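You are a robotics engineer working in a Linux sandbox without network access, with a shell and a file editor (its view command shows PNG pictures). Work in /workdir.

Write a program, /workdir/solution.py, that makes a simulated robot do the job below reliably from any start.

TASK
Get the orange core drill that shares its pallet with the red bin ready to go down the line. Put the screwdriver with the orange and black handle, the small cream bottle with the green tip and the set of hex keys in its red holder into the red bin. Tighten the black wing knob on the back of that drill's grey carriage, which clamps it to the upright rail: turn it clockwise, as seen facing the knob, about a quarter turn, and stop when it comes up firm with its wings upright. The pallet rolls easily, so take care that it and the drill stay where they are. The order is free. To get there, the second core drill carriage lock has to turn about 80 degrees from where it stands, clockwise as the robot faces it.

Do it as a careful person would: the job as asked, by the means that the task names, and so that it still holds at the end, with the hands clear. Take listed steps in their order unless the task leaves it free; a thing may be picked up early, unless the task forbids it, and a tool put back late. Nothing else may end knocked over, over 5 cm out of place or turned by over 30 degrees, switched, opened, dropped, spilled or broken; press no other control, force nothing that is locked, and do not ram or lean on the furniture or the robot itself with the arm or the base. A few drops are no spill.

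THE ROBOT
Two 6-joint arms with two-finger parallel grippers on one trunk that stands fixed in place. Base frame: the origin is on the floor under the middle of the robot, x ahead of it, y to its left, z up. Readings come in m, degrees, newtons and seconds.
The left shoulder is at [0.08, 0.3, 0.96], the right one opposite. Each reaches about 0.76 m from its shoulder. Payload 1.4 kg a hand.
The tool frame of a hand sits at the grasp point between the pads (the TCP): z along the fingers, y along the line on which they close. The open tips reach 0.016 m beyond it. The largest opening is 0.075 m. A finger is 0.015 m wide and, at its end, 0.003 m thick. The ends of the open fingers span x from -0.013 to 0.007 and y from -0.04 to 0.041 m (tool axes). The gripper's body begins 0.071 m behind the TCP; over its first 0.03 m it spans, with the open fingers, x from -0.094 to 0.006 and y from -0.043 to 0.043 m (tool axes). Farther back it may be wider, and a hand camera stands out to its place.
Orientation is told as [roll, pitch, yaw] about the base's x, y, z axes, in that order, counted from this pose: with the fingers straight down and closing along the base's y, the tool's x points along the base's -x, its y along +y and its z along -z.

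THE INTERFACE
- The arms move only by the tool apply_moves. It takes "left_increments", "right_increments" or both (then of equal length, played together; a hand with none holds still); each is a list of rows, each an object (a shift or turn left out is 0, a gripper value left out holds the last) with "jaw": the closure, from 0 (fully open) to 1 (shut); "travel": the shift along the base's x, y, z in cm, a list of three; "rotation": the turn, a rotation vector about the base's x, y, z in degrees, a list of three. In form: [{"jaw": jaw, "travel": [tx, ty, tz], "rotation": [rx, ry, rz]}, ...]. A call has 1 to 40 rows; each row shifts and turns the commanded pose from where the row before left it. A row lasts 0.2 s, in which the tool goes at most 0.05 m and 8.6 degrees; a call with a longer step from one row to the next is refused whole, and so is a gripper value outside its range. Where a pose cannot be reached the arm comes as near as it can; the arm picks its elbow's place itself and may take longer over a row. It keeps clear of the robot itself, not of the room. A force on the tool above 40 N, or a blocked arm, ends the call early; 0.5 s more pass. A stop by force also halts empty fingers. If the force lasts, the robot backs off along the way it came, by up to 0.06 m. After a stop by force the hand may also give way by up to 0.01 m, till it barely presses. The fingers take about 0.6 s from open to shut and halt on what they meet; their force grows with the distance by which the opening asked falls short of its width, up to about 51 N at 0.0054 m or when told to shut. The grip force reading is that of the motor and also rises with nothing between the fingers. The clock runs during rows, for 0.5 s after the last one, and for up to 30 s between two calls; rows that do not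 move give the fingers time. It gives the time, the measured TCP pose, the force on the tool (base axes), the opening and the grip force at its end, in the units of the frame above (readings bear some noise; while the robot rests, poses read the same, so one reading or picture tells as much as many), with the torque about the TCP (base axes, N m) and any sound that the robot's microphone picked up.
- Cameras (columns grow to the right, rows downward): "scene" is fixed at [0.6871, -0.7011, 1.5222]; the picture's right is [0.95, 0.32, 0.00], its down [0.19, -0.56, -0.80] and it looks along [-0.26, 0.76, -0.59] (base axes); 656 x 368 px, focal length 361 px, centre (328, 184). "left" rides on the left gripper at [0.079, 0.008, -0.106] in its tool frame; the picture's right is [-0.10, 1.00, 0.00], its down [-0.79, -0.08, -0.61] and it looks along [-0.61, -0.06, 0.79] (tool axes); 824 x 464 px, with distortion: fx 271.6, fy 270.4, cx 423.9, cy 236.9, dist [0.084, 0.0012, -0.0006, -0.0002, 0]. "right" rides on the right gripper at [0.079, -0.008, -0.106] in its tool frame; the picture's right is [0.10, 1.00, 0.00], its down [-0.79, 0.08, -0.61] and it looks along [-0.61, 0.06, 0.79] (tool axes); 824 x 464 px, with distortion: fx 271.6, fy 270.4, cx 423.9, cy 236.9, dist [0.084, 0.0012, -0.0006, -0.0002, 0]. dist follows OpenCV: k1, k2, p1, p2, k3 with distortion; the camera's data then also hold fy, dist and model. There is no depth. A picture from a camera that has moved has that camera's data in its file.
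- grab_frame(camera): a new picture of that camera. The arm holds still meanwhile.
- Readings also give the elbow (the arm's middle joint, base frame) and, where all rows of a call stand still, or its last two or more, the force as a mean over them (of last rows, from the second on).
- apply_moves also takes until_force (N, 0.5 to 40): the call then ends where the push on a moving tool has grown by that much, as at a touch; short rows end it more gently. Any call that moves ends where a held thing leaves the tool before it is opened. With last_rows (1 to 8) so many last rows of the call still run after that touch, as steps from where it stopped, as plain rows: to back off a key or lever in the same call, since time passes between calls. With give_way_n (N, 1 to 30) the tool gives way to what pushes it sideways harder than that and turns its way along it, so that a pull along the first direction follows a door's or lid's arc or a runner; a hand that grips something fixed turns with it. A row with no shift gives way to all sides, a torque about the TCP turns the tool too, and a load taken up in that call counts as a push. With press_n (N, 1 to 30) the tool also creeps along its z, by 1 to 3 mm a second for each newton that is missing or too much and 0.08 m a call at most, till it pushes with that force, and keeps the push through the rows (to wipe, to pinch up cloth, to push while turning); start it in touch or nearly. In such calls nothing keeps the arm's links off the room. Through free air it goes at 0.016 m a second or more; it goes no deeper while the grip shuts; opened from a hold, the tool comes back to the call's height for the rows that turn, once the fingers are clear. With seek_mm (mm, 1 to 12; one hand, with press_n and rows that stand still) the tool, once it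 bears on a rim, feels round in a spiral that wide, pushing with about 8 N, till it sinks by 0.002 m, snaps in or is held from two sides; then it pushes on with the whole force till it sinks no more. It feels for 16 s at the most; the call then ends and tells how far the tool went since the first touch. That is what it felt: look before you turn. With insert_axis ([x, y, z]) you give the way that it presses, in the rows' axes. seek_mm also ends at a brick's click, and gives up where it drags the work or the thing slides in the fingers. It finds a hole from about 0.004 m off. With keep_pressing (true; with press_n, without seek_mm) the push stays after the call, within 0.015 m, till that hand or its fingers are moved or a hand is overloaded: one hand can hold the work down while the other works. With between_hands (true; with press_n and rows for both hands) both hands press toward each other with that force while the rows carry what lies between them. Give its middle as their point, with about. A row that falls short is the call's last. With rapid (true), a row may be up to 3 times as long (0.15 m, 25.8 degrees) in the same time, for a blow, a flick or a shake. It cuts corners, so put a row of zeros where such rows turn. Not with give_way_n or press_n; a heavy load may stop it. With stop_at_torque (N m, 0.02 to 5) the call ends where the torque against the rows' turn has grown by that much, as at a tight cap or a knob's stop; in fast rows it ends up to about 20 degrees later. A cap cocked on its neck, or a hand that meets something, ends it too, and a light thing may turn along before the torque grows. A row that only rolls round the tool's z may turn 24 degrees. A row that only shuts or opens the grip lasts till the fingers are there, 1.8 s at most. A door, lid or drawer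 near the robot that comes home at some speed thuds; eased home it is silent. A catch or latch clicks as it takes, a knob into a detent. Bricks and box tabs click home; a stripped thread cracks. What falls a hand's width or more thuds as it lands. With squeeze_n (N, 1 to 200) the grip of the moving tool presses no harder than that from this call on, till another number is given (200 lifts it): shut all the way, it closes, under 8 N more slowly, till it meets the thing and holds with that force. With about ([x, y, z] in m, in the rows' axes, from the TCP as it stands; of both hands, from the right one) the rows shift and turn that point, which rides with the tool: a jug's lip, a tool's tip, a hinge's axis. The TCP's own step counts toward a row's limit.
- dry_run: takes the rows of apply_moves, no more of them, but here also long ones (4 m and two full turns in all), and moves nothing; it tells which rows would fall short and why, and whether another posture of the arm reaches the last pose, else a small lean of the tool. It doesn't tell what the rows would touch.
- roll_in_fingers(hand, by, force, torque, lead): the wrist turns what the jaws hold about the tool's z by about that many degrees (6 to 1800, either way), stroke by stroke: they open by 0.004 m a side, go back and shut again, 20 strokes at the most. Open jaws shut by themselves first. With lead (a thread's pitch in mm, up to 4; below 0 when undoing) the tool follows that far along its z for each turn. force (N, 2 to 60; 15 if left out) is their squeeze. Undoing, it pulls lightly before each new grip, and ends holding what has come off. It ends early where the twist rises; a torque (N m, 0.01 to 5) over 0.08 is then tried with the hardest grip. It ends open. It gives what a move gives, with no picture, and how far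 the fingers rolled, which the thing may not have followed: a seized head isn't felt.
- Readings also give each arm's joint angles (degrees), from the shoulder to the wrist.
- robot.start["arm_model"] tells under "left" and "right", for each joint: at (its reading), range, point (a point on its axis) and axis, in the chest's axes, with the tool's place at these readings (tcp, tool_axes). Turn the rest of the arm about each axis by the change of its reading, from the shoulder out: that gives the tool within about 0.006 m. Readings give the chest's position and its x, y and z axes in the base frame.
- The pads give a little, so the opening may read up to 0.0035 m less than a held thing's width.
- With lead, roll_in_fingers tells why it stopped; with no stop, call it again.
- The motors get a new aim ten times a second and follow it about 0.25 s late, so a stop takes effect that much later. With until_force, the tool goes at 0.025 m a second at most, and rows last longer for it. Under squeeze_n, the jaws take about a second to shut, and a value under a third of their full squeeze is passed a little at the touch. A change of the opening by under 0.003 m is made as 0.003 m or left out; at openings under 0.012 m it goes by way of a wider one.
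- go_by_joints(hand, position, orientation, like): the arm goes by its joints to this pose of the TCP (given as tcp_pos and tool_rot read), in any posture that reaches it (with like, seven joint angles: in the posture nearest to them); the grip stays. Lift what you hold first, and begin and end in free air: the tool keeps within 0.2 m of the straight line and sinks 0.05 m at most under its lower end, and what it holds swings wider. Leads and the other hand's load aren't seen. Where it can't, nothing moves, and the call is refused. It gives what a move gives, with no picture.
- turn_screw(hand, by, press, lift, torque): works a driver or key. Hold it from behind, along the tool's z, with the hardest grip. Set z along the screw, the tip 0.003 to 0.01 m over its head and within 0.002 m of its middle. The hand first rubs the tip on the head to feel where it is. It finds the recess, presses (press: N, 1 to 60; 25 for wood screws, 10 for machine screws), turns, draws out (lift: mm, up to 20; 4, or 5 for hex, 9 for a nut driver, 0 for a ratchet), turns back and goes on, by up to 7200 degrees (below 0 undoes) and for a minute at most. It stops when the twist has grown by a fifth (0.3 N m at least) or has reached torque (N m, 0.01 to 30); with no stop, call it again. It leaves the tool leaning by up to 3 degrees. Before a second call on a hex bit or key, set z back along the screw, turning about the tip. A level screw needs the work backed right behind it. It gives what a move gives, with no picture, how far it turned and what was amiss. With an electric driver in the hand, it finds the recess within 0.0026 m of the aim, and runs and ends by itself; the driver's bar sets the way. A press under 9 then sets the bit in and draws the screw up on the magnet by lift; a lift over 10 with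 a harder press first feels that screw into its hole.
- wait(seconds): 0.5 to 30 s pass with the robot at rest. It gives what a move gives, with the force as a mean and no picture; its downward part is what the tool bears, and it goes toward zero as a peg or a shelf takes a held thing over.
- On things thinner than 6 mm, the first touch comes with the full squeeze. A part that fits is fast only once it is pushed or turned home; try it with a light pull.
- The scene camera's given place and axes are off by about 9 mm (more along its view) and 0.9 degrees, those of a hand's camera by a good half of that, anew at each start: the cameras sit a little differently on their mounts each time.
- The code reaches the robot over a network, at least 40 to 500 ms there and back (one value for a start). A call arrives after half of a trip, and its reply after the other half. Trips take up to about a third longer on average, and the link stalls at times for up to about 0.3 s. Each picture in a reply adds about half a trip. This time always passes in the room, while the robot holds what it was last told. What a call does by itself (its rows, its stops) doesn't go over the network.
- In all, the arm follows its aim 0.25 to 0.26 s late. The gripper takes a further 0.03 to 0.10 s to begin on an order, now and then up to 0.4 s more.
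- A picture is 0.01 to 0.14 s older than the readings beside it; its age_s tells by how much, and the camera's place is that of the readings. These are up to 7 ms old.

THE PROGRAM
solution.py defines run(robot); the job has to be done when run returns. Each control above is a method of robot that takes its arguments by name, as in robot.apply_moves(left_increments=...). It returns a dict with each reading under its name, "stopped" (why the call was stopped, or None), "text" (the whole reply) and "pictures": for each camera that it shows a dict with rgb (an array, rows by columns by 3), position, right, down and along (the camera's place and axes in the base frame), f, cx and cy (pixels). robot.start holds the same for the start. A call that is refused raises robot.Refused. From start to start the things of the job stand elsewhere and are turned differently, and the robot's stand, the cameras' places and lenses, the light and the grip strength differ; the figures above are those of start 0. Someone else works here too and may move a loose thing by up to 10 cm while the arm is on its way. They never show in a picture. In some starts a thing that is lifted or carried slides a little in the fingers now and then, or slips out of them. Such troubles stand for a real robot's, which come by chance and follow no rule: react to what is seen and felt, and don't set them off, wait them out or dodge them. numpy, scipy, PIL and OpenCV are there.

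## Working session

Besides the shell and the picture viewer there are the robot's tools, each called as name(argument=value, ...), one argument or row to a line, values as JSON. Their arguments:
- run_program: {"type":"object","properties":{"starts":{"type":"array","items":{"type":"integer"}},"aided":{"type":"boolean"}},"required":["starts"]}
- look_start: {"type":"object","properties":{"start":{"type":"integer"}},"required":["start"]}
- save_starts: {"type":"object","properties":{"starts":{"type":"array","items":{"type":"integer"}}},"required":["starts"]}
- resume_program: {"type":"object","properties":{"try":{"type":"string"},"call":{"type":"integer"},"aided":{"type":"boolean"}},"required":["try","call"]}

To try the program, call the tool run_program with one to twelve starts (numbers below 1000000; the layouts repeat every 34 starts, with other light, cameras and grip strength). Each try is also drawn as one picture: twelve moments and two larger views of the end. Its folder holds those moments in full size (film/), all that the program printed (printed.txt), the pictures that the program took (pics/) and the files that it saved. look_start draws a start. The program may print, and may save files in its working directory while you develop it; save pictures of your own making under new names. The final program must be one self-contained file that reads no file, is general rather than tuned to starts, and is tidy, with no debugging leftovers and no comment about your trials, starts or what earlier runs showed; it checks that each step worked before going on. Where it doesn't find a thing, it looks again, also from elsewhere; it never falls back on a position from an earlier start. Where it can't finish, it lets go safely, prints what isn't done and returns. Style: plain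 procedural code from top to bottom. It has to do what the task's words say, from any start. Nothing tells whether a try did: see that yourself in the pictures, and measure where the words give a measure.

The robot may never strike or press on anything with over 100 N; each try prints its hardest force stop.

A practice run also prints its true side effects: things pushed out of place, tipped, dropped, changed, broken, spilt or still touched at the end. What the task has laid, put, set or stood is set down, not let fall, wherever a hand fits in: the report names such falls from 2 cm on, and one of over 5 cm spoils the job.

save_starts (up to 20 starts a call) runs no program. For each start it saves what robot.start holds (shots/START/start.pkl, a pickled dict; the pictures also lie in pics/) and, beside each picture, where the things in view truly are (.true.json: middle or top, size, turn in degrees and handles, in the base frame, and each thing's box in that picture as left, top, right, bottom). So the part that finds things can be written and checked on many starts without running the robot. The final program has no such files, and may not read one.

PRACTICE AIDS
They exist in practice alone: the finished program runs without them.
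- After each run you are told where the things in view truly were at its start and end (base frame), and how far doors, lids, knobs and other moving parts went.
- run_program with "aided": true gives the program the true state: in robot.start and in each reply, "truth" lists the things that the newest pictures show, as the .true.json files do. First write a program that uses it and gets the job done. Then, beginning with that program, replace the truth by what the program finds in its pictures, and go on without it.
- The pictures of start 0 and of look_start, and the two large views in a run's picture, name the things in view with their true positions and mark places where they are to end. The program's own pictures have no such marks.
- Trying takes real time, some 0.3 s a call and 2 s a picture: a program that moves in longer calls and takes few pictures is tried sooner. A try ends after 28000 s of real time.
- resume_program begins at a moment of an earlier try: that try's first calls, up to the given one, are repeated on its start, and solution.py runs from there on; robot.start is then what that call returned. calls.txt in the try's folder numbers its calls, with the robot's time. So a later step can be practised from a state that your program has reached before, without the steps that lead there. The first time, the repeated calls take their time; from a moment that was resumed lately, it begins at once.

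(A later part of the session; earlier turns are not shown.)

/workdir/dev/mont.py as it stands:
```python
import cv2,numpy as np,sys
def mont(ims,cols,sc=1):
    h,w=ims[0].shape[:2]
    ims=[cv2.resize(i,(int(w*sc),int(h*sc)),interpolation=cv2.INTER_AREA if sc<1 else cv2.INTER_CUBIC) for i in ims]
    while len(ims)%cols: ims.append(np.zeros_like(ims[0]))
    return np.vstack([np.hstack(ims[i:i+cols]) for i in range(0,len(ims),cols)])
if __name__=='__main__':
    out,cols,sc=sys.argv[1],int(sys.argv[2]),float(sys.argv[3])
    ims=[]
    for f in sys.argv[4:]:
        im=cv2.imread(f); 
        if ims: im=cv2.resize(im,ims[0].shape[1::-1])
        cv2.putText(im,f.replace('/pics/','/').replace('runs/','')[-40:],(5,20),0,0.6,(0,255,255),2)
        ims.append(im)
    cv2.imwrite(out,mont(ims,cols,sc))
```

```bash
cd /workdir; cut -c1-190 runs/015_start26/log.txt | sed -n '14,200p'
```

```text
[   96]   knob knob -8,-2,-3 1.9 true 90.0
[   99]   glide right [ 655.5  -47.7 1090.5] err [ 0.4 -1.1 -0.6] 0.2 F [-6.0, -3.9, -0.8] w 36.0
[   99] look 17 right links 6 play 0.5: bin -5,-2,0 -0.7 | knob -8,-2,-3 1.9 | bott -9,-4,0 | hex  -7,-2,0 -0.4 | scre -11,-0,1 0.9 
[   99]   knob knob -7,-2,-3 -1.1 true 90.0
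[  102]   glide right [ 690.7  -47.8 1090.8] err [-0.6 -1.  -0.3] 0.2 F [-6.6, -4.5, -0.1] w 36.0
[  104]   jaw right 0 -> 9.6
[  108]    TRUTH moved knob [0. 0. 0.] tilt None 115.2
[  110]    TRUTH moved knob [0. 0. 0.] tilt None 139.9
[  113]    TRUTH moved knob [0. 0. 0.] tilt None 164.3
[  115]    TRUTH moved knob [0. 0. 0.] tilt None 167.9
[  116]    TRUTH moved knob [0. 0. 0.] tilt None 171.9
[  118]    TRUTH moved knob [0. 0. 0.] tilt None 175.6
[  120]    TRUTH moved knob [0. 0. 0.] tilt None 179.6
[  125]   jaw right 36 -> 35.8
[  126]   glide right [ 631.3  -42.6 1089.2] err [-1.1  1.7 -0.3] 0.4 F [5.4, 2.7, 0.3] w 35.8
[  126] look 18 right links 0 play 0.0: bin -5,-2,0 -0.7 | knob -7,-2,-2 0.0 | bott -9,-4,0 | hex  -7,-2,0 -0.4 | scre -11,-0,1 0.9 
[  126]   knob knob -8,1,-1 0.1 true 180.0
[  126] PLAN call 51 screwdriver right bin=True cost 6.3 tilt 17 open 64 spot [504.9 133.  743.5] drop 5
[  130]   jaw right 64 -> 63.8
[  134] look 19 right links 6 play 0.4: bin -5,-2,0 -0.7 | knob -8,1,-1 0.1 | bott -8,-4,0 | hex  -7,-2,0 -0.1 | scre -11,-1,1 0.4 
[  139]    TRUTH moved screwdriver [  -3. -108.   -4.] tilt 124 
[  139]   glide right [ 524.4 -212.6  781.7] err [-2.4 -1.6 -4.5] 0.5 F [1.6, 0.9, 1.2] w 63.8
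[  139] look 20 right links 6 play 0.4: bin -5,-2,0 -0.7 | knob -8,1,-1 0.1 | bott -8,-4,0 | hex  -7,-2,0 -0.1 | scre LOST 
[  139] SETBACK call 56 the place of the screwdriver has changed
[  152] look 21 left links 6 play 0.8: bin -5,-3,0 -0.6 | knob -8,1,-1 0.1 | bott -9,-1,0 | hex  -7,-2,0 -0.1 | scre LOST 
[  157] look 22 left links 6 play 0.6: bin -4,-3,0 -0.4 | knob -8,1,-1 0.1 | bott -9,-1,0 | hex  -7,-3,0 -1.0 | scre LOST 
[  157]   search screwdriver 2 True
[  157] PLAN call 62 screwdriver right bin=True cost 5.9 tilt 19 open 64 spot [506.  132.9 750.6] drop 12
[  165]   jaw right 64 -> 63.8
[  167] look 23 right links 6 play 0.3: bin -4,-3,0 -0.4 | knob -8,1,-1 0.1 | bott -8,-3,0 | hex  -7,-2,0 -0.5 | scre -107,17,5 -1.2 
[  172]   glide right [ 483.1 -318.7  780.3] err [-1.9 -0.3 -1.6] 0.3 F [4.5, 0.0, 1.0] w 63.8
[  172] look 24 right links 6 play 0.8: bin -4,-3,0 -0.4 | knob -8,1,-1 0.1 | bott -8,-3,0 | hex  -7,-1,0 -0.1 | scre -107,18,5 -1.5 
[  178]   glide right [ 483.7 -317.7  740.3] err [ 0.8  0.4 -0.3] 0.2 F [-0.9, 0.4, 0.7] w 63.8
[  181]   jaw right 0 -> 33.5
[  183]   glide right [ 484.  -317.5  829.9] err [-0.5 -0.7 -2. ] 0.5 F [2.4, 0.8, -3.8] w 33.5
[  189] look 25 right links 6 play 1.1: bin -4,-2,0 -1.3 | knob -8,1,-1 0.1 | bott -8,-3,0 | hex  -6,-3,0 -0.2 | scre -75,66,-13 0.7 grip [33.1  0.  -2.6]
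[  189] PLAN call 74 screwdriver right bin=True cost 6.1 tilt 19 open 64 spot [506.2 133.3 749.5] drop 11
[  198]   glide right [523.9 108.4 837.5] err [-0.  -2.7 -3.7] 0.5 F [-5.0, -4.6, -2.1] w 33.5
[  202]   glide right [523.9 108.4 762.5] err [3.6 4.8 4.8] 1.5 F [-0.1, -2.5, 3.2] w 33.4
[  206]    TRUTH moved screwdriver [ 3. 10. -7.] tilt 82 
[  206]   jaw right 46 -> 46.4
[  208]   glide right [519.4 102.6 788.3] err [-2.6  1.3 -2. ] 2.5 F [5.6, 3.9, -1.2] w 46.4
[  209]   glide right [516.9 103.9 846.3] err [-0.9  0.2 -4.9] 2.4 F [0.7, 0.1, -1.6] w 46.4
[  209] look 26 right links 6 play 1.2: bin -2,-1,0 -1.1 | knob -8,1,-1 0.1 | bott -6,-3,0 | hex  -5,-4,0 -0.4 | scre -67,63,-40 -3.9 
[  209] PLAN call 84 hex keys right bin=True cost 7.8 tilt 45 open 73 spot [505.9 169.6 752.7] drop 16
[  215]   jaw right 73 -> 73.4
[  222] look 27 right links 4 play 0.3: bin -4,1,0 -1.9 | knob -8,1,-1 0.1 | bott -6,-2,0 | hex  -8,-5,0 -0.1 | scre -69,65,-40 -4.7 
[  226]   glide right [556.3 -52.8 778.7] err [-0.2 -1.3 -1.1] 0.4 F [1.4, 0.3, 1.6] w 73.4
[  226] look 28 right links 6 play 0.2: bin -4,3,0 -1.9 | knob -8,1,-1 0.1 | bott -6,-2,0 | hex  -6,-3,0 -0.1 | scre -68,67,-40 -4.7 
[  232]   glide right [557.6 -51.3 738.7] err [-1.1  0.3 -1.7] 0.2 F [1.9, -0.7, 1.1] w 73.4
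[  234]   jaw right 0 -> 35.7
[  237]   glide right [556.7 -50.8 827. ] err [ 2.   0.7 -1.8] 0.1 F [1.2, -0.2, -4.6] w 35.7
[  242] look 29 right links 0 play 0.0: bin -1,7,0 0.3 | knob -8,1,-1 0.1 | bott -6,-2,0 | hex  -6,-3,4 -0.3 | scre LOST grip [ 4.  -0.   3.5]
[  242] PLAN call 97 hex keys right bin=True cost 2.7 tilt 44 open 73 spot [507.7 160.9 742.4] drop 5
[  250] look 30 right links 0 play 0.0: bin 0,9,0 0.3 | knob -8,1,-1 0.1 | bott -6,-2,0 | hex  -5,-4,4 -0.6 | scre LOST grip [ 4.  -0.   3.6]
[  250] PLAN call 99 hex keys right bin=True cost 2.0 tilt 44 open 73 spot [510.4 156.  742.9] drop 6
[  256]   glide right [511.6 155.  823. ] err [-1.1  0.6 -0. ] 0.1 F [-0.4, -0.2, -3.4] w 35.7
[  261]   glide right [511.6 155.  748. ] err [2.7 4.8 9.8] 1.5 F [-5.5, -5.8, 3.2] w 35.7
[  264]    TRUTH moved hex keys [ -2.   2. -11.] tilt 0 
[  264]    TRUTH moved screwdriver [ 2. -3.  1.] tilt 82 
[  264]   jaw right 49 -> 48.7
[  266]   glide right [518.8 157.8 787.6] err [ 0.7 -1.9 -2.1] 3.1 F [3.8, 3.9, -1.4] w 48.7
[  268]   glide right [519.5 155.9 845.4] err [-0.1  0.4 -2.7] 3.1 F [2.4, 2.3, -1.9] w 48.7
[  268] look 31 right links 0 play 0.0: bin 2,11,0 1.2 | knob -8,1,-1 0.1 | bott -6,-2,0 | hex  -4,1,1 -1.4 | scre LOST 
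[  281] look 32 left links 6 play 0.5: bin -5,-2,0 0.3 | knob -8,1,-1 0.1 | bott -9,-2,0 | hex  -11,-7,-1 -1.3 | scre LOST 
[  281]   search screwdriver 1 True
[  281] PLAN call 113 bottle right bin=True cost 2.3 tilt 53 open 75 spot [495.   81.4 787. ] drop 2
[  292]   jaw right 75 -> 74.7
[  297] look 33 right links 6 play 0.7: bin -6,-1,0 -0.7 | knob -8,1,-1 0.1 | bott -8,-2,0 | hex  -13,-5,-1 -2.3 | scre -76,63,-45 -8.2 
[  300]    TRUTH moved hex keys [-2.  3.  0.] tilt 0 
[  300]    TRUTH moved screwdriver [-5.  5. -3.] tilt 99 
[  300]   glide right [655.9 -29.  819.1] err [3.7 0.2 4.7] 1.1 F [-6.0, -2.7, 3.4] w 74.7
[  300] look 34 right links 5 play 0.9: bin -6,-0,0 -0.5 | knob -8,1,-1 0.1 | bott -9,-3,0 | hex  -10,-8,-1 0.9 | scre -70,59,-42 -8.0 
[  304]    TRUTH moved hex keys [-3.  4.  0.] tilt 0 
[  304]    TRUTH moved screwdriver [-3.  6. 21.] tilt 111 
[  307]    TRUTH moved screwdriver [3. 1. 3.] tilt 106 
[  307]   glide right [655.7 -29.8 779.1] err [-1.5  0.1 -1.9] 0.3 F [2.0, 0.6, 0.5] w 74.7
[  310]    TRUTH moved screwdriver [ -7.  -2. -22.] tilt 123 
[  310]   jaw right 0 -> 37.1
[  312]   glide right [650.8 -30.5 861.6] err [-1.3 -0.4 -4.5] 0.4 F [0.0, 0.0, -2.7] w 36.8
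[  316] look 35 right links 6 play 0.7: bin -1,1,0 0.2 | knob -8,1,-1 0.1 | bott -9,-2,0 | hex  -4,-9,-0 6.2 | scre LOST grip [-8.9  0.   1.3]
[  316] PLAN call 126 bottle right bin=True cost 0.9 tilt 53 open 75 spot [502.9  89.1 787. ] drop 2
[  323]   glide right [496.4  88.4 855.7] err [ 0.7 -1.4 -1.2] 0.2 F [-3.3, -4.4, 0.4] w 36.8
[  327]   glide right [496.4  88.4 780.7] err [-1.9 -2.2 -1. ] 0.8 F [-0.9, -1.4, 1.0] w 36.8
[  330]   jaw right 50 -> 49.8
[  332]   glide right [495.9  86.  809.8] err [-1.1  1.7 -0.6] 0.4 F [-0.4, 0.5, -2.3] w 49.8
[  334]   glide right [494.8  87.7 869.2] err [ 0.8 -0.1 -0.5] 0.1 F [-0.4, -1.0, -2.0] w 49.8
[  334] look 36 right links 6 play 0.9: bin -0,0,0 0.4 | knob -8,1,-1 0.1 | bott -8,-2,-0 | hex  -5,-9,-0 7.0 | scre LOST 
[  346] look 37 left links 6 play 0.3: bin -3,-2,0 0.2 | knob -8,1,-1 0.1 | bott LOST | hex  -8,-7,-2 5.4 | scre LOST 
[  346]   search screwdriver 1 True
[  352] look 38 left links 6 play 1.1: bin -3,-2,0 0.2 | knob -8,1,-1 0.1 | bott LOST | hex  -5,-4,-2 2.5 | scre LOST 
[  352]   search bottle 2 True
[  352]   search screwdriver 2 True
[  352] SETBACK call 141 no way to move the next thing was found
[  359] END bin -3,-2,0 0.2 | knob -8,1,-1 0.1 | bott -5,-2,-1 | hex  -5,-4,-2 2.5 | scre -75,64,-30 -3.3 real 873 cpu 80 views 39
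```

View /workdir/runs/015_start26/film.png

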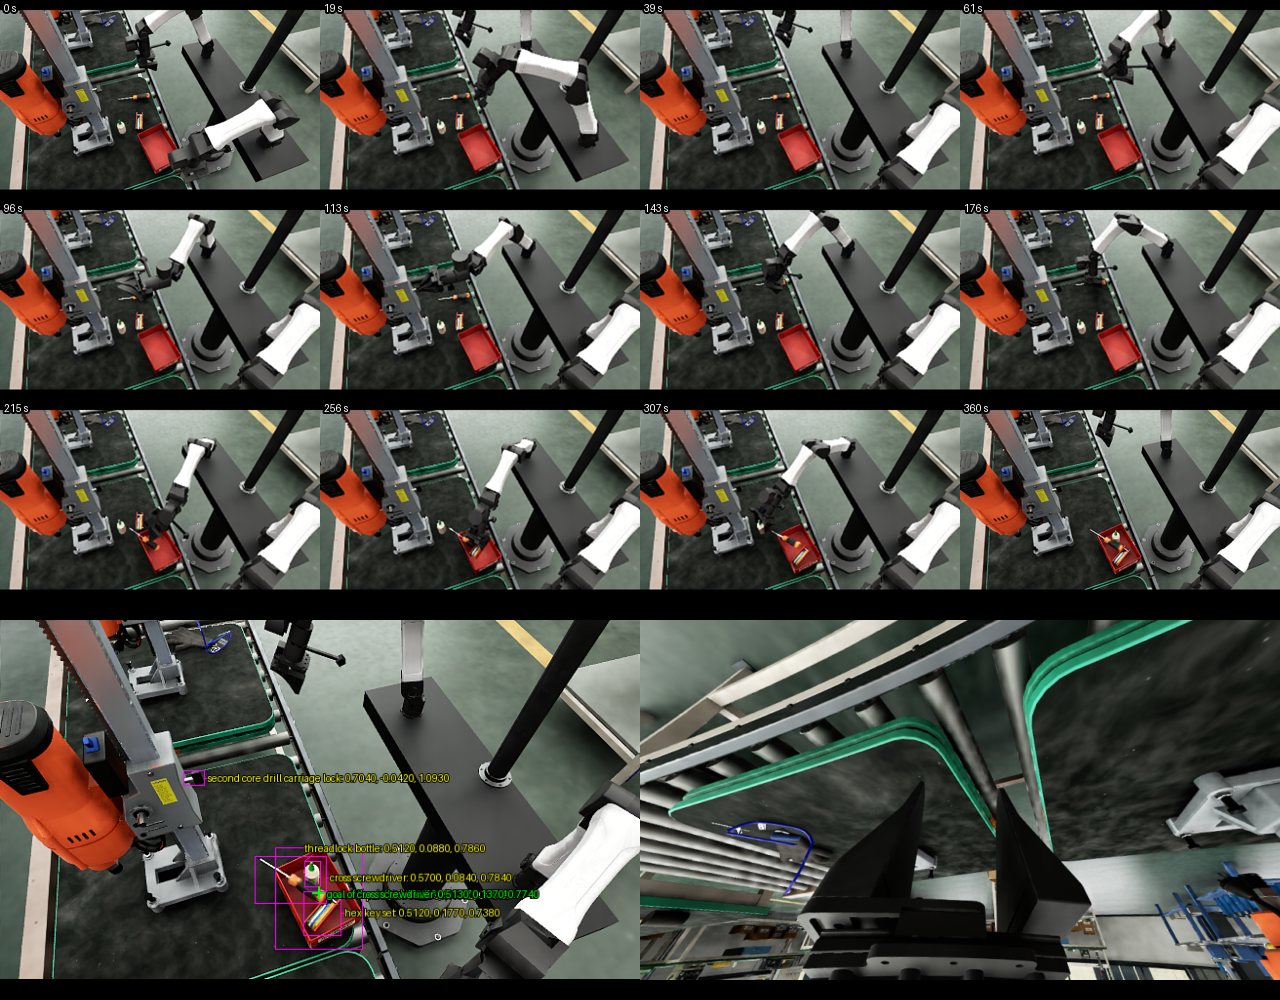

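```bash
cd /workdir; python dev/mont.py out/a.png 2 1 runs/015_start26/look0{21,22,23,24,25,26}.jpg; cat dev/cls.py
```

```text
import sys; sys.path.insert(0,'/workdir/dev')
from load import *
PAL=np.uint8([[0,0,0],[110,110,110],[255,255,255],[0,0,200],[0,140,255],[0,255,255],[0,200,0],[160,160,0],[255,80,0],[90,0,90]])
cache_={}
def panel(run,vi,name,after=True,half=int(os.environ.get("H",110))):
    if run not in cache_: cache_[run]=load_run(run)
    job,rgbs=cache_[run]; sn=[s for s in job.snapshots if s['view']==vi and s['name']==name][-1]; v=restore(job,sn)
    if after and sn['after'] is not None: job.pose[name]=sn['after']
    c,r=pixels(v,placed(inv(v.camera),job.pose[name][None,:3,3])); c=int(np.clip(c[0],half,824-half)); r=int(np.clip(r[0],half,464-half))
    ov=overlay(job,v,rgbs[vi]); cl=cv2.resize(PAL[v.colours].reshape(232,412,3),(824,464),interpolation=0)
    return np.vstack([cv2.resize(x[r-half:r+half,c-half:c+half],(330,330)) for x in (rgbs[vi][...,::-1],ov,cl)])
if __name__=='__main__':
    cv2.imwrite('/workdir/out/a.png',np.hstack([panel(*a) for a in eval(sys.argv[1])]))
```

View /workdir/out/a.png

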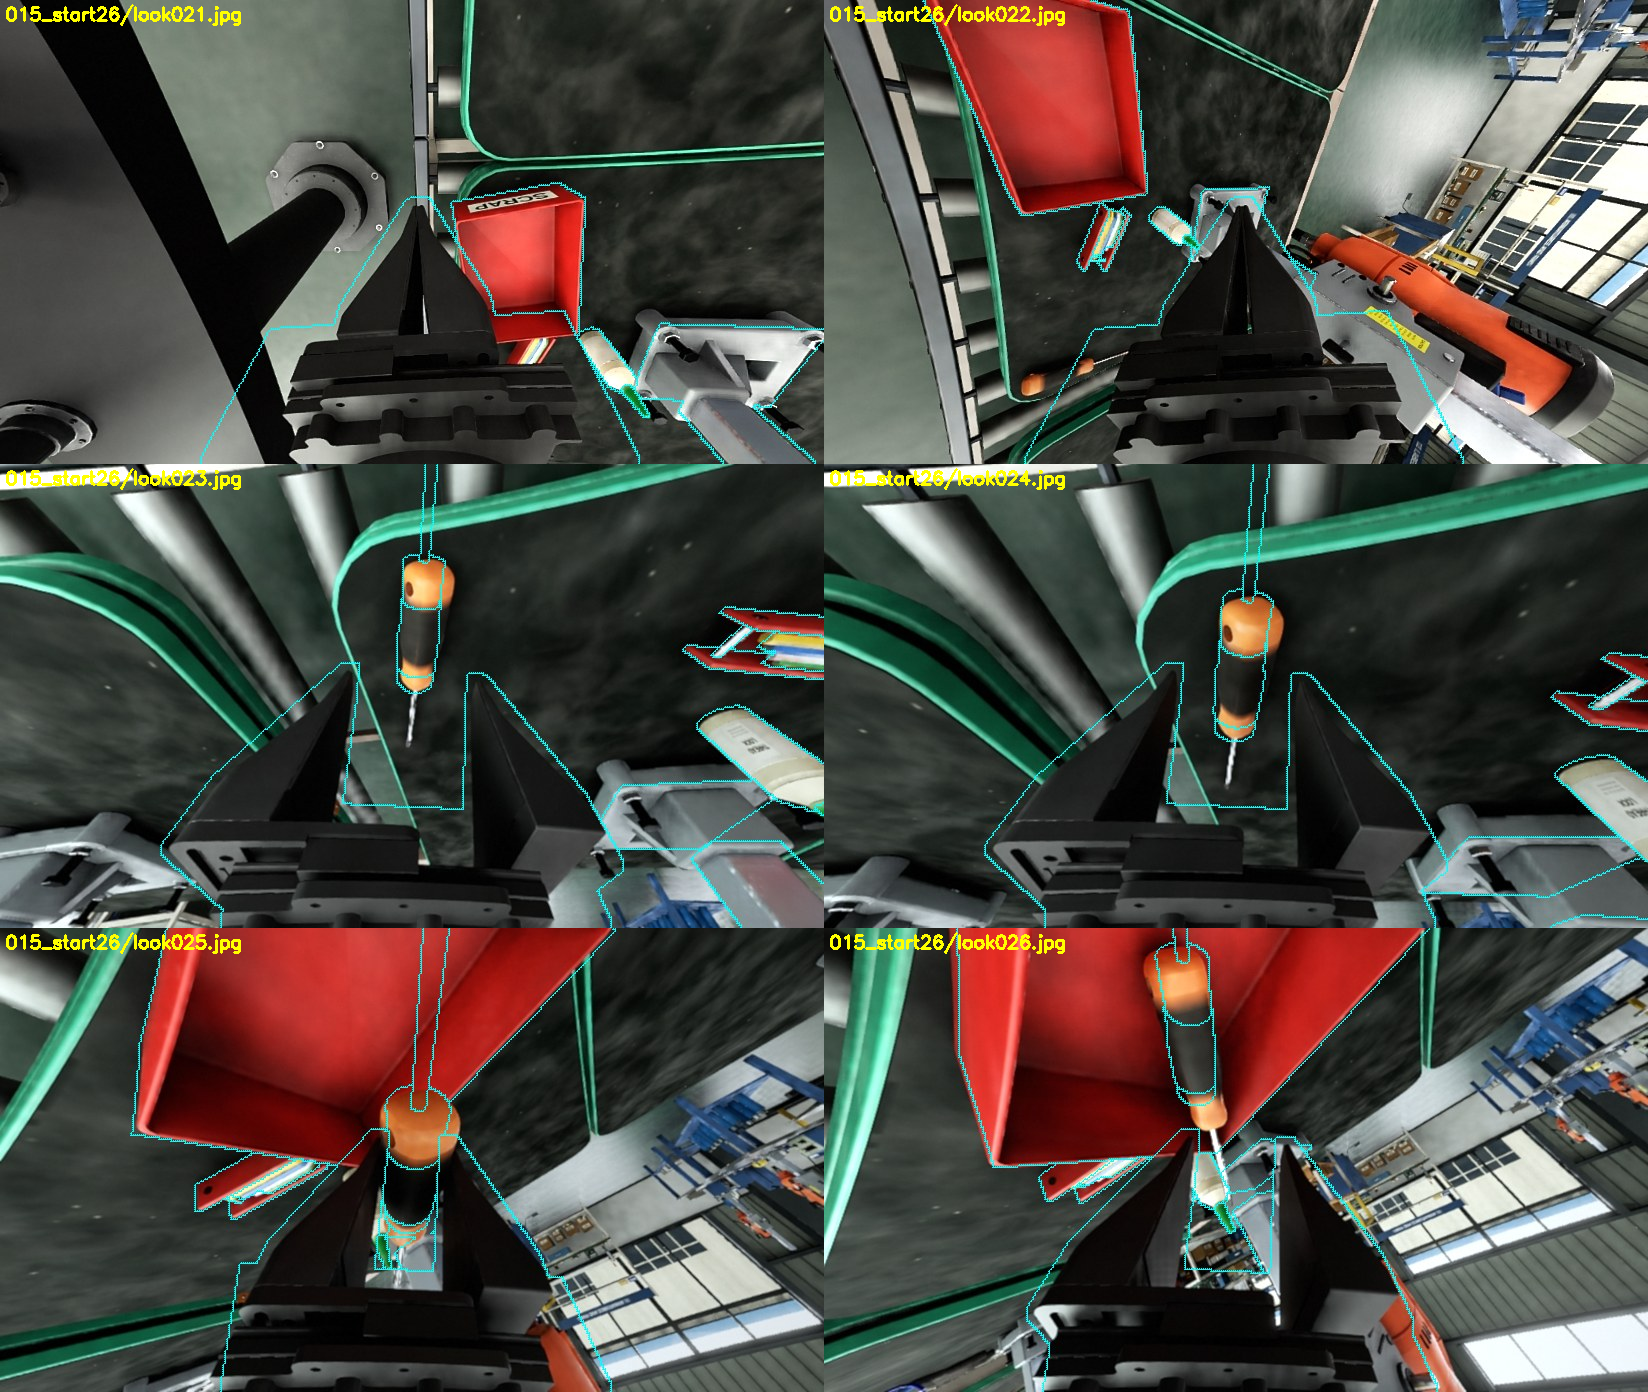

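```bash
cd /workdir; cut -c1-175 runs/015_start25/log.txt | grep -v -E 'TRUTH moved knob' | sed -n '14,220p'
```

```text
[   86]   knob knob -10,-5,-2 1.0 true 90.0
[   91]   glide left [ 652.9   -1.2 1092. ] err [ 0.9  0.7 -0.4] 0.3 F [2.7, -1.3, -0.7] w 36.0
[   91] look 17 left links 6 play 0.9: bin -8,-6,0 0.3 | knob -10,-5,-2 1.0 | bott -9,-4,0 | hex  -8,-5,0 -0.2 | scre -11,-7,1 1.3 
[   91]   knob knob -10,-5,-2 3.0 true 90.0
[   96]   glide left [ 687.9   -1.  1092.1] err [-0.1 -1.3  0.4] 0.1 F [6.5, -2.6, -0.2] w 36.0
[   98]   jaw left 0 -> 9.7
[  115]   jaw left 36 -> 36.0
[  117]   glide left [ 627.5    3.2 1091.5] err [-0.4 -0.5  0.7] 0.4 F [4.6, -3.8, 0.9] w 36.0
[  117] look 18 left links 0 play 0.0: bin -8,-6,0 -0.7 | knob -10,-5,-2 0.0 | bott -9,-4,0 | hex  -8,-5,0 -0.2 | scre -11,-7,1 1.3 
[  117]   knob knob -10,-6,-1 0.4 true 180.0
[  117] PLAN call 56 screwdriver right bin=False cost 8.4 tilt -6 open 68 spot [536.6 -72.4 736.3] drop 0
[  127]   jaw right 68 -> 68.0
[  131] look 19 right links 6 play 0.4: bin -8,-6,0 -0.7 | knob -10,-6,-1 0.4 | bott -9,-4,0 | hex  -7,-8,0 -0.1 | scre -9,-7,1 1.4 
[  135]   glide right [ 576.1 -262.   781.8] err [ 0.8  0.7 -1.1] 0.2 F [-0.7, 0.7, 1.4] w 68.0
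[  135] look 20 right links 6 play 1.2: bin -8,-6,0 -0.7 | knob -10,-6,-1 0.4 | bott -9,-4,0 | hex  -7,-8,0 -0.1 | scre -10,-8,1 1.5 
[  140]   glide right [ 578.3 -262.9  742. ] err [-2.6 -0.4 -3.1] 0.8 F [3.2, 1.0, 0.2] w 68.0
[  142]   jaw right 0 -> 32.0
[  144]    STOPPED stopped in row 6 (right hand): the held thing left the tool; the commanded pose is now the measured one
[  144] SETBACK call 67 the right arm was stopped
[  158]   jaw left 0 -> 0.4
[  158] look 21 left links 5 play 0.4: bin -7,-5,0 -2.0 | knob -10,-6,-0 0.4 | bott -9,-4,0 | hex  -7,-5,0 -0.1 | scre LOST 
[  163] look 22 left links 6 play 0.5: bin -6,-8,0 -0.9 | knob -10,-6,-0 0.4 | bott -9,-2,0 | hex  -8,-5,0 -0.3 | scre LOST 
[  163]   search screwdriver 2 True
[  163] PLAN call 75 screwdriver right bin=False cost 8.5 tilt 1 open 67 spot [527.9 -87.3 737.3] drop 1
[  174]   jaw right 67 -> 67.3
[  179] look 23 right links 6 play 0.8: bin -6,-8,0 -0.9 | knob -10,-6,-0 0.4 | bott -9,-2,0 | hex  -8,-8,0 -1.1 | scre -10,-7,1 1.0 
[  182]   glide right [ 578.  -273.8  781.9] err [-2.   0.6 -3.4] 0.4 F [4.9, 0.9, 1.9] w 67.3
[  182] look 24 right links 6 play 0.6: bin -6,-8,0 -0.9 | knob -10,-6,-0 0.4 | bott -9,-2,0 | hex  -8,-8,0 -1.1 | scre -10,-8,1 1.4 
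[  186]   glide right [ 580.7 -273.7  742.1] err [ 0.8  0.6 -1.4] 0.2 F [6.5, 0.9, -2.1] w 67.3
[  188]   jaw right 0 -> 33.1
[  190]    STOPPED stopped in row 6 (right hand): the held thing left the tool; the commanded pose is now the measured one
[  190] SETBACK call 85 the right arm was stopped
[  202] look 25 left links 6 play 0.7: bin -7,-7,0 -2.6 | knob -10,-6,-0 0.4 | bott -9,-2,0 | hex  -8,-6,0 -0.8 | scre LOST 
[  202]   search screwdriver 1 True
[  202] PLAN call 90 screwdriver right bin=False cost 9.3 tilt 29 open 52 spot [545.9 -57.2 736.5] drop 1
[  214]   jaw right 52 -> 50.8
[  218] look 26 right links 6 play 0.4: bin -6,-3,0 -1.2 | knob -10,-6,-0 0.4 | bott -9,-4,0 | hex  -7,-5,0 -1.2 | scre LOST 
[  218] SETBACK call 94 the place of the screwdriver has changed
[  229] look 27 left links 6 play 0.8: bin -6,-4,0 -0.9 | knob -10,-6,-0 0.4 | bott -9,-4,0 | hex  -8,-4,0 -0.7 | scre LOST 
[  234] look 28 left links 6 play 0.4: bin -7,-7,0 -0.9 | knob -10,-6,-0 0.4 | bott -9,-3,0 | hex  -8,-4,0 -0.8 | scre LOST 
[  234]   search screwdriver 2 True
[  234] PLAN call 99 screwdriver right bin=False cost 9.5 tilt 2 open 67 spot [534.5 -60.  737.1] drop 1
[  246]   jaw right 67 -> 67.0
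[  250] look 29 right links 6 play 0.4: bin -7,-7,0 -0.9 | knob -10,-6,-0 0.4 | bott -9,-3,0 | hex  -7,-8,0 -0.9 | scre -11,-8,1 -0.9 
[  253]   glide right [ 573.5 -286.8  782.5] err [ 0.2 -1.2 -0.4] 0.2 F [0.9, -0.3, 2.0] w 67.0
[  253] look 30 right links 6 play 1.6: bin -7,-7,0 -0.9 | knob -10,-6,-0 0.4 | bott -9,-3,0 | hex  -7,-8,0 -0.9 | scre -11,-8,1 -0.0 
[  257]   glide right [ 577.4 -286.7  742.8] err [ 0.1 -0.1 -0.8] 0.3 F [-0.4, 0.1, -2.8] w 67.0
[  258]   jaw right 0 -> 31.3
[  261]    STOPPED stopped in row 6 (right hand): the held thing left the tool; the commanded pose is now the measured one
[  261] SETBACK call 109 the right arm was stopped
[  272] look 31 left links 6 play 0.4: bin -5,-6,0 -1.6 | knob -10,-6,-0 0.4 | bott -9,-3,0 | hex  -7,-6,0 -0.4 | scre LOST 
[  272]   search screwdriver 1 True
[  272] PLAN call 114 screwdriver right bin=False cost 13.9 tilt 45 open 71 spot [ 469.3 -103.4  736. ] drop 0
[  285]   jaw right 71 -> 70.6
[  289] look 32 right links 2 play 0.7: bin -6,-3,0 -0.7 | knob -10,-6,-0 0.4 | bott -9,-3,0 | hex  -8,-4,0 -0.4 | scre LOST 
[  289] SETBACK call 118 the place of the screwdriver has changed
[  300] look 33 left links 6 play 0.8: bin -6,-5,0 -1.5 | knob -10,-6,-0 0.4 | bott -9,-3,0 | hex  -8,-4,0 -0.4 | scre LOST 
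[  300]   search screwdriver 1 True
[  300] PLAN call 121 bottle right bin=False cost 2.9 tilt 49 open 68 spot [ 597.9 -158.8  784. ] drop 1
[  309]   jaw right 68 -> 70.6
[  314] look 34 right links 1 play 0.4: bin -7,-2,0 -1.3 | knob -10,-6,-0 0.4 | bott -9,-3,0 | hex  -9,-4,0 -0.1 | scre -23,266,3 -77.9 
[  316]   glide right [461.3  40.9 814.6] err [-1.4  0.3 -3.1] 0.3 F [0.3, -0.6, 1.7] w 70.6
[  316] look 35 right links 0 play 0.0: bin -8,-2,0 -0.8 | knob -10,-6,-0 0.4 | bott -9,-2,0 | hex  -10,-4,0 1.5 | scre LOST 
[  316] SETBACK call 126 the place of the screwdriver has changed
[  328] look 36 left links 6 play 0.7: bin -6,-5,0 -0.6 | knob -10,-6,-0 0.4 | bott -9,-2,0 | hex  -10,-4,0 0.6 | scre LOST 
[  328]   search screwdriver 1 True
[  328] PLAN call 130 screwdriver left bin=True cost 19.9 tilt 17 open 55 spot [571.5 206.9 755.6] drop 17
[  335]   jaw left 55 -> 55.1
[  340] look 37 left links 6 play 0.8: bin -6,-1,0 -0.4 | knob -10,-6,-0 0.4 | bott -9,-3,0 | hex  -8,-6,0 0.5 | scre LOST 
[  340] SETBACK call 133 the place of the screwdriver has changed
[  351]   jaw left 0 -> 0.0
[  351] look 38 left links 6 play 0.9: bin -6,-4,0 -1.3 | knob -10,-6,-0 0.4 | bott -9,-3,0 | hex  -9,-5,0 0.3 | scre LOST 
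[  351]   search screwdriver 1 True
[  351] PLAN call 136 screwdriver right bin=False cost 8.8 tilt 32 open 55 spot [556.7 -91.7 736. ] drop 0
[  362]   jaw right 55 -> 55.4
[  365] look 39 right links 5 play 0.9: bin -7,-4,0 -0.7 | knob -10,-6,-0 0.4 | bott -10,-4,0 | hex  -9,-6,0 -0.6 | scre 26,275,3 -33.7 
[  369]   glide right [546.  -27.7 780. ] err [ 0.2  0.9 -1.2] 0.4 F [0.3, 1.0, 1.8] w 55.4
[  369] look 40 right links 6 play 0.5: bin -5,-2,0 0.5 | knob -10,-6,-0 0.4 | bott -10,-4,0 | hex  -9,-6,0 -1.1 | scre 26,275,3 -33.7 
[  374]   glide right [546.4 -27.9 740. ] err [ 1.3 -0.9 -0.4] 0.2 F [-3.6, -1.3, -0.1] w 55.4
[  376]   jaw right 0 -> 0.0
[  377]   jaw right 55 -> 55.1
[  377] SETBACK call 147 the fingers missed the screwdriver
[  388] look 41 left links 6 play 0.7: bin -8,-7,0 -1.3 | knob -10,-6,-0 0.4 | bott -10,-4,0 | hex  -9,-4,0 -0.6 | scre LOST 
[  388]   search screwdriver 1 True
[  388] PLAN call 151 hex keys right bin=False cost 5.3 tilt 36 open 66 spot [ 574.1 -206.4  735.5] drop 2
[  398]   jaw right 66 -> 65.9
[  402] look 42 right links 6 play 0.6: bin -6,-4,0 -0.3 | knob -10,-6,-0 0.4 | bott -10,-5,0 | hex  -8,-5,0 -0.2 | scre -27,265,3 -72.9 
[  405]   glide right [547.9  33.5 780.6] err [ 0.9 -2.1 -0.9] 0.4 F [-0.2, -0.5, 2.0] w 65.9
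[  405] look 43 right links 6 play 0.5: bin -6,-4,0 -0.3 | knob -10,-6,-0 0.4 | bott -9,-5,0 | hex  -7,-5,0 -0.4 | scre -27,265,3 -72.9 
[  411]   glide right [548.6  34.3 740.6] err [ 2.2 -0.7  1.5] 0.3 F [-1.4, -1.1, 2.0] w 65.9
[  412]   jaw right 0 -> 35.6
[  415]   glide right [551.1  33.9 832.1] err [ 1.8 -0.2 -2.9] 0.2 F [-0.1, 1.1, -4.3] w 35.6
[  419] look 44 right links 6 play 1.0: bin -6,-4,0 -0.3 | knob -10,-6,-0 0.4 | bott -9,-5,0 | hex  -9,-6,0 -1.4 | scre -27,265,3 -72.9 grip [-5.1  0.  13.8]
[  419] PLAN call 164 hex keys right bin=False cost 2.2 tilt 36 open 66 spot [ 573.9 -205.5  735.5] drop 2
[  423]   glide right [ 561.7 -204.2  818.7] err [-0.7  0.  -0.2] 0.2 F [-0.4, 0.0, -3.0] w 35.6
[  427]   glide right [ 561.7 -204.2  743.7] err [6.6 1.5 8.3] 1.7 F [-3.8, -1.7, 5.9] w 35.6
[  430]    TRUTH moved hex keys [ 1.  0. -5.] tilt 9 
[  430]   jaw right 49 -> 48.6
[  432]   glide right [ 569.  -203.2  783.5] err [3.3 2.5 0.1] 4.8 F [0.9, -0.3, -1.2] w 48.6
[  433]   glide right [ 572.3 -200.7  843.7] err [ 1.5  0.2 -0.7] 4.0 F [-0.2, 0.1, -2.5] w 48.6
[  433] look 45 right links 6 play 0.7: bin -6,-4,0 -0.3 | knob -10,-6,-0 0.4 | bott -9,-5,0 | hex  -10,-4,-8 -0.3 | scre -27,265,3 -72.9 
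[  433] PLAN call 173 screwdriver left bin=True cost 9.5 tilt 11 open 50 spot [565.2 203.7 740.6] drop 2
[  442]   jaw left 50 -> 50.4
[  446] look 46 left links 6 play 0.7: bin -6,-4,0 -1.2 | knob -10,-6,-0 0.4 | bott -10,-5,0 | hex  LOST | scre -27,265,3 -72.9 
[  446] SETBACK call 178 the place of the hex keys has changed
[  456]   jaw left 0 -> 0.0
[  456] look 47 left links 6 play 1.0: bin -7,-6,0 -1.8 | knob -10,-6,-0 0.4 | bott -10,-5,0 | hex  LOST | scre -27,265,3 -72.9 
[  461] look 48 left links 6 play 0.7: bin -6,-7,0 -0.7 | knob -10,-6,-0 0.4 | bott -9,-3,0 | hex  LOST | scre -27,265,3 -72.9 
[  461]   search hex keys 2 True
[  461] PLAN call 183 screwdriver left bin=True cost 9.9 tilt 18 open 53 spot [569.1 203.8 740.3] drop 2
[  468]   jaw left 53 -> 53.3
[  472] look 49 left links 6 play 1.3: bin -7,-6,0 -1.4 | knob -10,-6,-0 0.4 | bott -11,-5,0 | hex  -3,-16,-8 4.6 | scre -27,265,3 -72.9 
[  476]   glide left [519.8  22.3 782.5] err [-1.9  0.8 -8.5] 2.0 F [-1.7, 0.5, 0.8] w 53.3
[  476] look 50 left links 6 play 1.0: bin -4,-4,0 -1.1 | knob -10,-6,-0 0.4 | bott -10,-4,0 | hex  -2,-19,-8 6.8 | scre -27,265,3 -72.9 
[  481]   glide left [520.5  19.4 742.8] err [-0.8 -1.  -1.7] 1.1 F [2.5, -1.9, -1.9] w 53.3
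[  483]   jaw left 0 -> 0.0
[  485]   jaw left 53 -> 53.3
[  485] SETBACK call 193 the fingers missed the screwdriver
[  495]   jaw left 0 -> 0.0
[  495] look 51 left links 6 play 1.2: bin -7,-6,0 -0.8 | knob -10,-6,-0 0.4 | bott -10,-4,0 | hex  -2,-19,-8 6.8 | scre LOST 
[  498] look 52 left links 6 play 0.5: bin -6,-7,0 -1.0 | knob -10,-6,-0 0.4 | bott -9,-3,0 | hex  -5,-14,-8 6.3 | scre LOST 
[  498]   search screwdriver 2 True
[  498] PLAN call 199 screwdriver right bin=False cost 9.0 tilt 23 open 68 spot [552.3 -53.8 736.6] drop 1
[  508]   jaw right 68 -> 67.7
[  511] look 53 right links 3 play 0.2: bin -6,-7,0 -1.0 | knob -10,-6,-0 0.4 | bott -9,-3,0 | hex  -5,-14,-8 6.3 | scre -11,-115,3 -1.6 
[  513]   glide right [ 552.2 -308.   780.9] err [-2.4  0.1 -2.5] 0.6 F [-6.9, -0.9, 0.7] w 67.7
[  513] look 54 right links 6 play 0.4: bin -6,-7,0 -1.0 | knob -10,-6,-0 0.4 | bott -9,-3,0 | hex  -5,-14,-8 6.3 | scre -11,-114,3 -1.8 
[  518]   glide right [ 553.2 -306.8  740.9] err [-0.7 -0.4 -1.4] 0.2 F [6.2, 1.5, -1.0] w 67.7
[  520]   jaw right 0 -> 29.9
[  521]    TRUTH moved hex keys [33. 61. -4.] tilt 90 
[  521]   glide right [ 551.9 -306.8  830.5] err [-1.8 -0.7 -2.8] 0.6 F [0.4, 0.0, -3.4] w 29.5
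[  525] look 55 right links 6 play 1.3: bin -6,-4,0 -0.8 | knob -10,-6,-0 0.4 | bott -10,-4,0 | hex  LOST | scre 93,-33,6 -2.7 grip [-41.7   0.   27.1]
[  525] PLAN call 212 screwdriver right bin=False cost 7.7 tilt 23 open 68 spot [553.  -53.1 736.1] drop 0
[  530]   glide right [506.3 -39.1 820.8] err [ 0.4 -0.2 -0.3] 0.3 F [5.5, 4.1, -2.2] w 29.5
[  532]   glide right [506.3 -39.1 745.8] err [ 0.8  1.1 -0.8] 0.3 F [0.2, -0.2, 1.2] w 29.5
[  534]   jaw right 42 -> 42.5
[  536]   glide right [503.7 -41.9 772.2] err [-0.7 -0.6  0. ] 0.2 F [0.1, 0.3, -2.0] w 42.5
[  537]   glide right [503.1 -42.5 832.2] err [0.6 0.2 0.2] 0.1 F [-2.0, -1.2, -1.1] w 42.5
[  537] look 56 right links 6 play 0.7: bin -6,-5,0 -0.6 | knob -10,-6,-0 0.4 | bott -9,-4,0 | hex  LOST | scre 92,-35,3 -1.8 
[  547] look 57 left links 6 play 1.0: bin -7,-6,0 -1.4 | knob -10,-6,-0 0.4 | bott -9,-3,0 | hex  LOST | scre 92,-36,3 -1.5 
[  547]   search hex keys 1 True
[  547] PLAN call 223 screwdriver left bin=True cost 5.4 tilt 27 open 63 spot [568.5 205.2 745.6] drop 7
[  552]   jaw left 63 -> 61.9
[  556] look 58 left links 6 play 1.0: bin -7,-5,0 -1.6 | knob -10,-6,-0 0.4 | bott -9,-5,0 | hex  137,-216,0 60.5 | scre 93,-36,3 -1.9 
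[  559]   glide left [526.8 -40.9 780.3] err [-3.7  1.9 -9.9] 1.9 F [-1.7, 0.8, 1.4] w 61.9
[  559] look 59 left links 6 play 1.1: bin -7,-5,0 -1.6 | knob -10,-6,-0 0.4 | bott -9,-4,0 | hex  LOST | scre 93,-35,3 -2.2 
[  559] SETBACK call 228 the place of the hex keys has changed
[  571]   jaw left 0 -> 0.0
[  571] look 60 left links 6 play 1.2: bin -8,-6,0 -1.3 | knob -10,-6,-0 0.4 | bott -9,-4,0 | hex  LOST | scre 93,-35,3 -2.2 
[  576] look 61 left links 6 play 0.5: bin -7,-7,0 -0.6 | knob -10,-6,-0 0.4 | bott -9,-3,0 | hex  LOST | scre 91,-35,3 -2.1 
[  576]   search hex keys 2 True
[  576] PLAN call 234 screwdriver left bin=True cost 6.1 tilt 28 open 57 spot [568.5 203.3 745.3] drop 6
[  581]   jaw left 57 -> 56.9
[  583] look 62 left links 6 play 0.8: bin -8,-5,0 -1.1 | knob -10,-6,-0 0.4 | bott -9,-3,0 | hex  -4,-17,-4 -2.0 | scre 91,-36,3 -2.3 
[  586]   glide left [537.6 -46.5 779.4] err [-1.9  2.9 -8.5] 2.0 F [0.6, 0.0, 2.6] w 56.9
[  586] look 63 left links 6 play 0.7: bin -8,-5,0 -1.1 | knob -10,-6,-0 0.4 | bott -9,-4,0 | hex  -4,-17,-4 -2.0 | scre 92,-36,3 -1.7 
[  592]   glide left [538.5 -46.6 739.4] err [ 1.4  0.7 -1. ] 0.8 F [3.3, -2.7, -1.2] w 56.9
[  594]   jaw left 0 -> 24.8
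[  595]   glide left [540.  -46.5 828.1] err [-0.4  0.8 -9.4] 1.0 F [0.4, -1.2, -2.0] w 24.8
[  600] look 64 left links 5 play 1.3: bin -8,-5,0 -1.1 | knob -10,-6,-0 0.4 | bott -9,-6,0 | hex  -4,-17,-4 -2.0 | scre 89,-43,-19 -4.3 grip [-9.9  0.  13. ]
[  600] PLAN call 246 screwdriver left bin=True cost 3.6 tilt 29 open 57 spot [567.3 205.7 744.1] drop 5
[  606]   glide left [554.1 212.8 825.8] err [-1.3  1.9 -4.4] 1.0 F [10.7, -1.2, -3.1] w 24.8
[  610]   glide left [554.1 212.8 750.8] err [ 4.3 -0.1  5.3] 0.5 F [-0.8, -1.4, 5.9] w 24.5
[  612]    TRUTH moved screwdriver [  1. -12.  -9.] tilt 82 
[  612]   jaw left 38 -> 37.1
[  613]   glide left [556.1 219.9 773.2] err [-1.3 -0.2 -8.8] 1.3 F [1.1, -0.7, -1.7] w 37.4
[  614]   glide left [554.8 219.8 824.4] err [-2.7  0.8 -7.4] 0.9 F [-1.1, -0.6, -2.4] w 37.4
[  614] look 65 left links 6 play 1.2: bin -7,-5,0 0.1 | knob -10,-6,-0 0.4 | bott -8,-6,0 | hex  -4,-17,-4 -2.0 | scre 96,-44,-45 -0.9 
[  614] PLAN call 256 hex keys right bin=False cost 12.1 tilt 45 open 74 spot [529.8 -49.2 736.1] drop 2
[  625]   jaw right 74 -> 74.2
[  628] look 66 right links 6 play 0.8: bin -7,-5,0 0.1 | knob -10,-6,-0 0.4 | bott -8,-6,0 | hex  -4,-17,-4 -2.0 | scre 96,-44,-45 -0.9 
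[  631]   glide right [ 618.  -152.2  779.6] err [-2.1  0.9 -2.9] 0.5 F [-3.8, -2.3, 1.0] w 74.2
[  631] look 67 right links 6 play 0.5: bin -7,-5,0 0.1 | knob -10,-6,-0 0.4 | bott -8,-6,0 | hex  -4,-17,-4 -2.0 | scre 96,-44,-45 -0.9 
[  636]   glide right [ 618.5 -151.6  739.6] err [-1.  -0.9 -1.5] 0.4 F [-2.8, -1.0, -1.2] w 74.2
[  638]   jaw right 0 -> 27.7
[  640]   glide right [ 621.2 -150.5  831.8] err [ 1.2 -0.9 -2. ] 0.1 F [0.6, -0.3, -4.6] w 27.7
[  643] look 68 right links 6 play 0.8: bin -6,-3,0 0.2 | knob -10,-6,-0 0.4 | bott -10,-5,0 | hex  3,-2,-4 0.3 | scre 97,-43,-45 -0.8 grip [3.3 0.  7.6]
[  643] PLAN call 269 hex keys right bin=False cost 9.0 tilt 45 open 74 spot [530.8 -47.9 735.5] drop 2
[  648]   glide right [527.9 -48.3 818.2] err [-1.2 -0.  -1.2] 0.3 F [3.6, 3.4, -1.9] w 27.7
[  651]   glide right [527.9 -48.3 743.2] err [ 0.  -0.1  0.7] 0.2 F [-0.9, -1.9, 1.9] w 27.7
[  653]    TRUTH moved hex keys [ 1.  0. -3.] tilt 90 
[  653]   jaw right 41 -> 40.7
[  654]   glide right [527.8 -48.9 771.9] err [0.5 1.1 1.2] 0.3 F [0.2, 0.9, -2.0] w 40.7
[  656]   glide right [528.3 -47.8 833.1] err [-1.6 -1.  -1.2] 0.1 F [1.2, 0.0, -2.2] w 40.7
[  656] look 69 right links 6 play 0.7: bin -6,-4,0 0.2 | knob -10,-6,-0 0.4 | bott -11,-5,0 | hex  LOST | scre 97,-43,-45 -0.8 
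[  668]   jaw left 0 -> 0.0
[  668] look 70 left links 6 play 0.5: bin -6,-6,0 -0.5 | knob -10,-6,-0 0.4 | bott -11,-5,0 | hex  LOST | scre 98,-45,-45 -1.9 
[  668]   search hex keys 1 True
[  668] PLAN call 282 bottle left bin=True cost 1.5 tilt 52 open 72 spot [563.1 255.2 787. ] drop 2
[  673]   jaw left 72 -> 71.3
[  678] look 71 left links 6 play 0.6: bin -5,-2,0 -0.7 | knob -10,-6,-0 0.4 | bott -12,-6,0 | hex  26,249,12 -37.7 | scre 99,-42,-45 -2.2 
[  681]   glide left [456.9  39.1 812.3] err [-2.6  2.3 -9.1] 2.3 F [-0.7, -0.8, 2.7] w 71.3
[  681] look 72 left links 1 play 0.3: bin -3,1,0 -1.2 | knob -10,-6,-0 0.4 | bott -10,-6,0 | hex  28,252,12 -38.1 | scre 101,-39,-45 -2.6 
[  686]   glide left [459.   39.8 772.3] err [-1.1  0.1 -3.7] 1.4 F [2.7, -2.9, -1.8] w 71.3
[  689]   jaw left 0 -> 37.4
[  690]   glide left [457.6  38.9 858.8] err [-0.3  1.7 -7.7] 2.0 F [-2.3, 3.6, -3.0] w 37.4
[  694] look 73 left links 0 play 0.0: bin -5,-0,0 -0.4 | knob -10,-6,-0 0.4 | bott -7,-5,4 | hex  26,251,12 -37.3 | scre 99,-40,-45 -1.9 grip [-16.5  -0.   -8.8]
[  694] PLAN call 294 bottle left bin=True cost 0.8 tilt 52 open 72 spot [564.3 264.8 787. ] drop 2
[  700]   glide left [561.9 261.9 843.7] err [-2.1  0.7 -4.5] 1.6 F [5.4, -0.6, -0.8] w 37.1
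[  704]   glide left [561.9 261.9 768.7] err [ 5.4 -0.7  3.3] 0.3 F [4.1, -1.8, 1.5] w 37.1
[  706]   jaw left 50 -> 50.0
[  708]   glide left [564.7 260.7 799.6] err [-0.7  0.5 -7.6] 1.8 F [-4.1, 2.5, -1.5] w 50.0
[  709]   glide left [564.  261.2 852.1] err [-0.5  0.4 -8. ] 1.8 F [1.0, 0.2, -2.3] w 50.0
[  709] look 74 left links 0 play 0.0: bin -4,0,0 -0.2 | knob -10,-6,-0 0.4 | bott -5,-3,-1 | hex  27,251,12 -37.2 | scre 100,-39,-46 -1.7 
[  715] END bin -4,0,0 -0.2 | knob -10,-6,-0 0.4 | bott -5,-3,-1 | hex  27,251,12 -37.2 | scre 100,-39,-46 -1.7 real 2039 cpu 194 views 75
```

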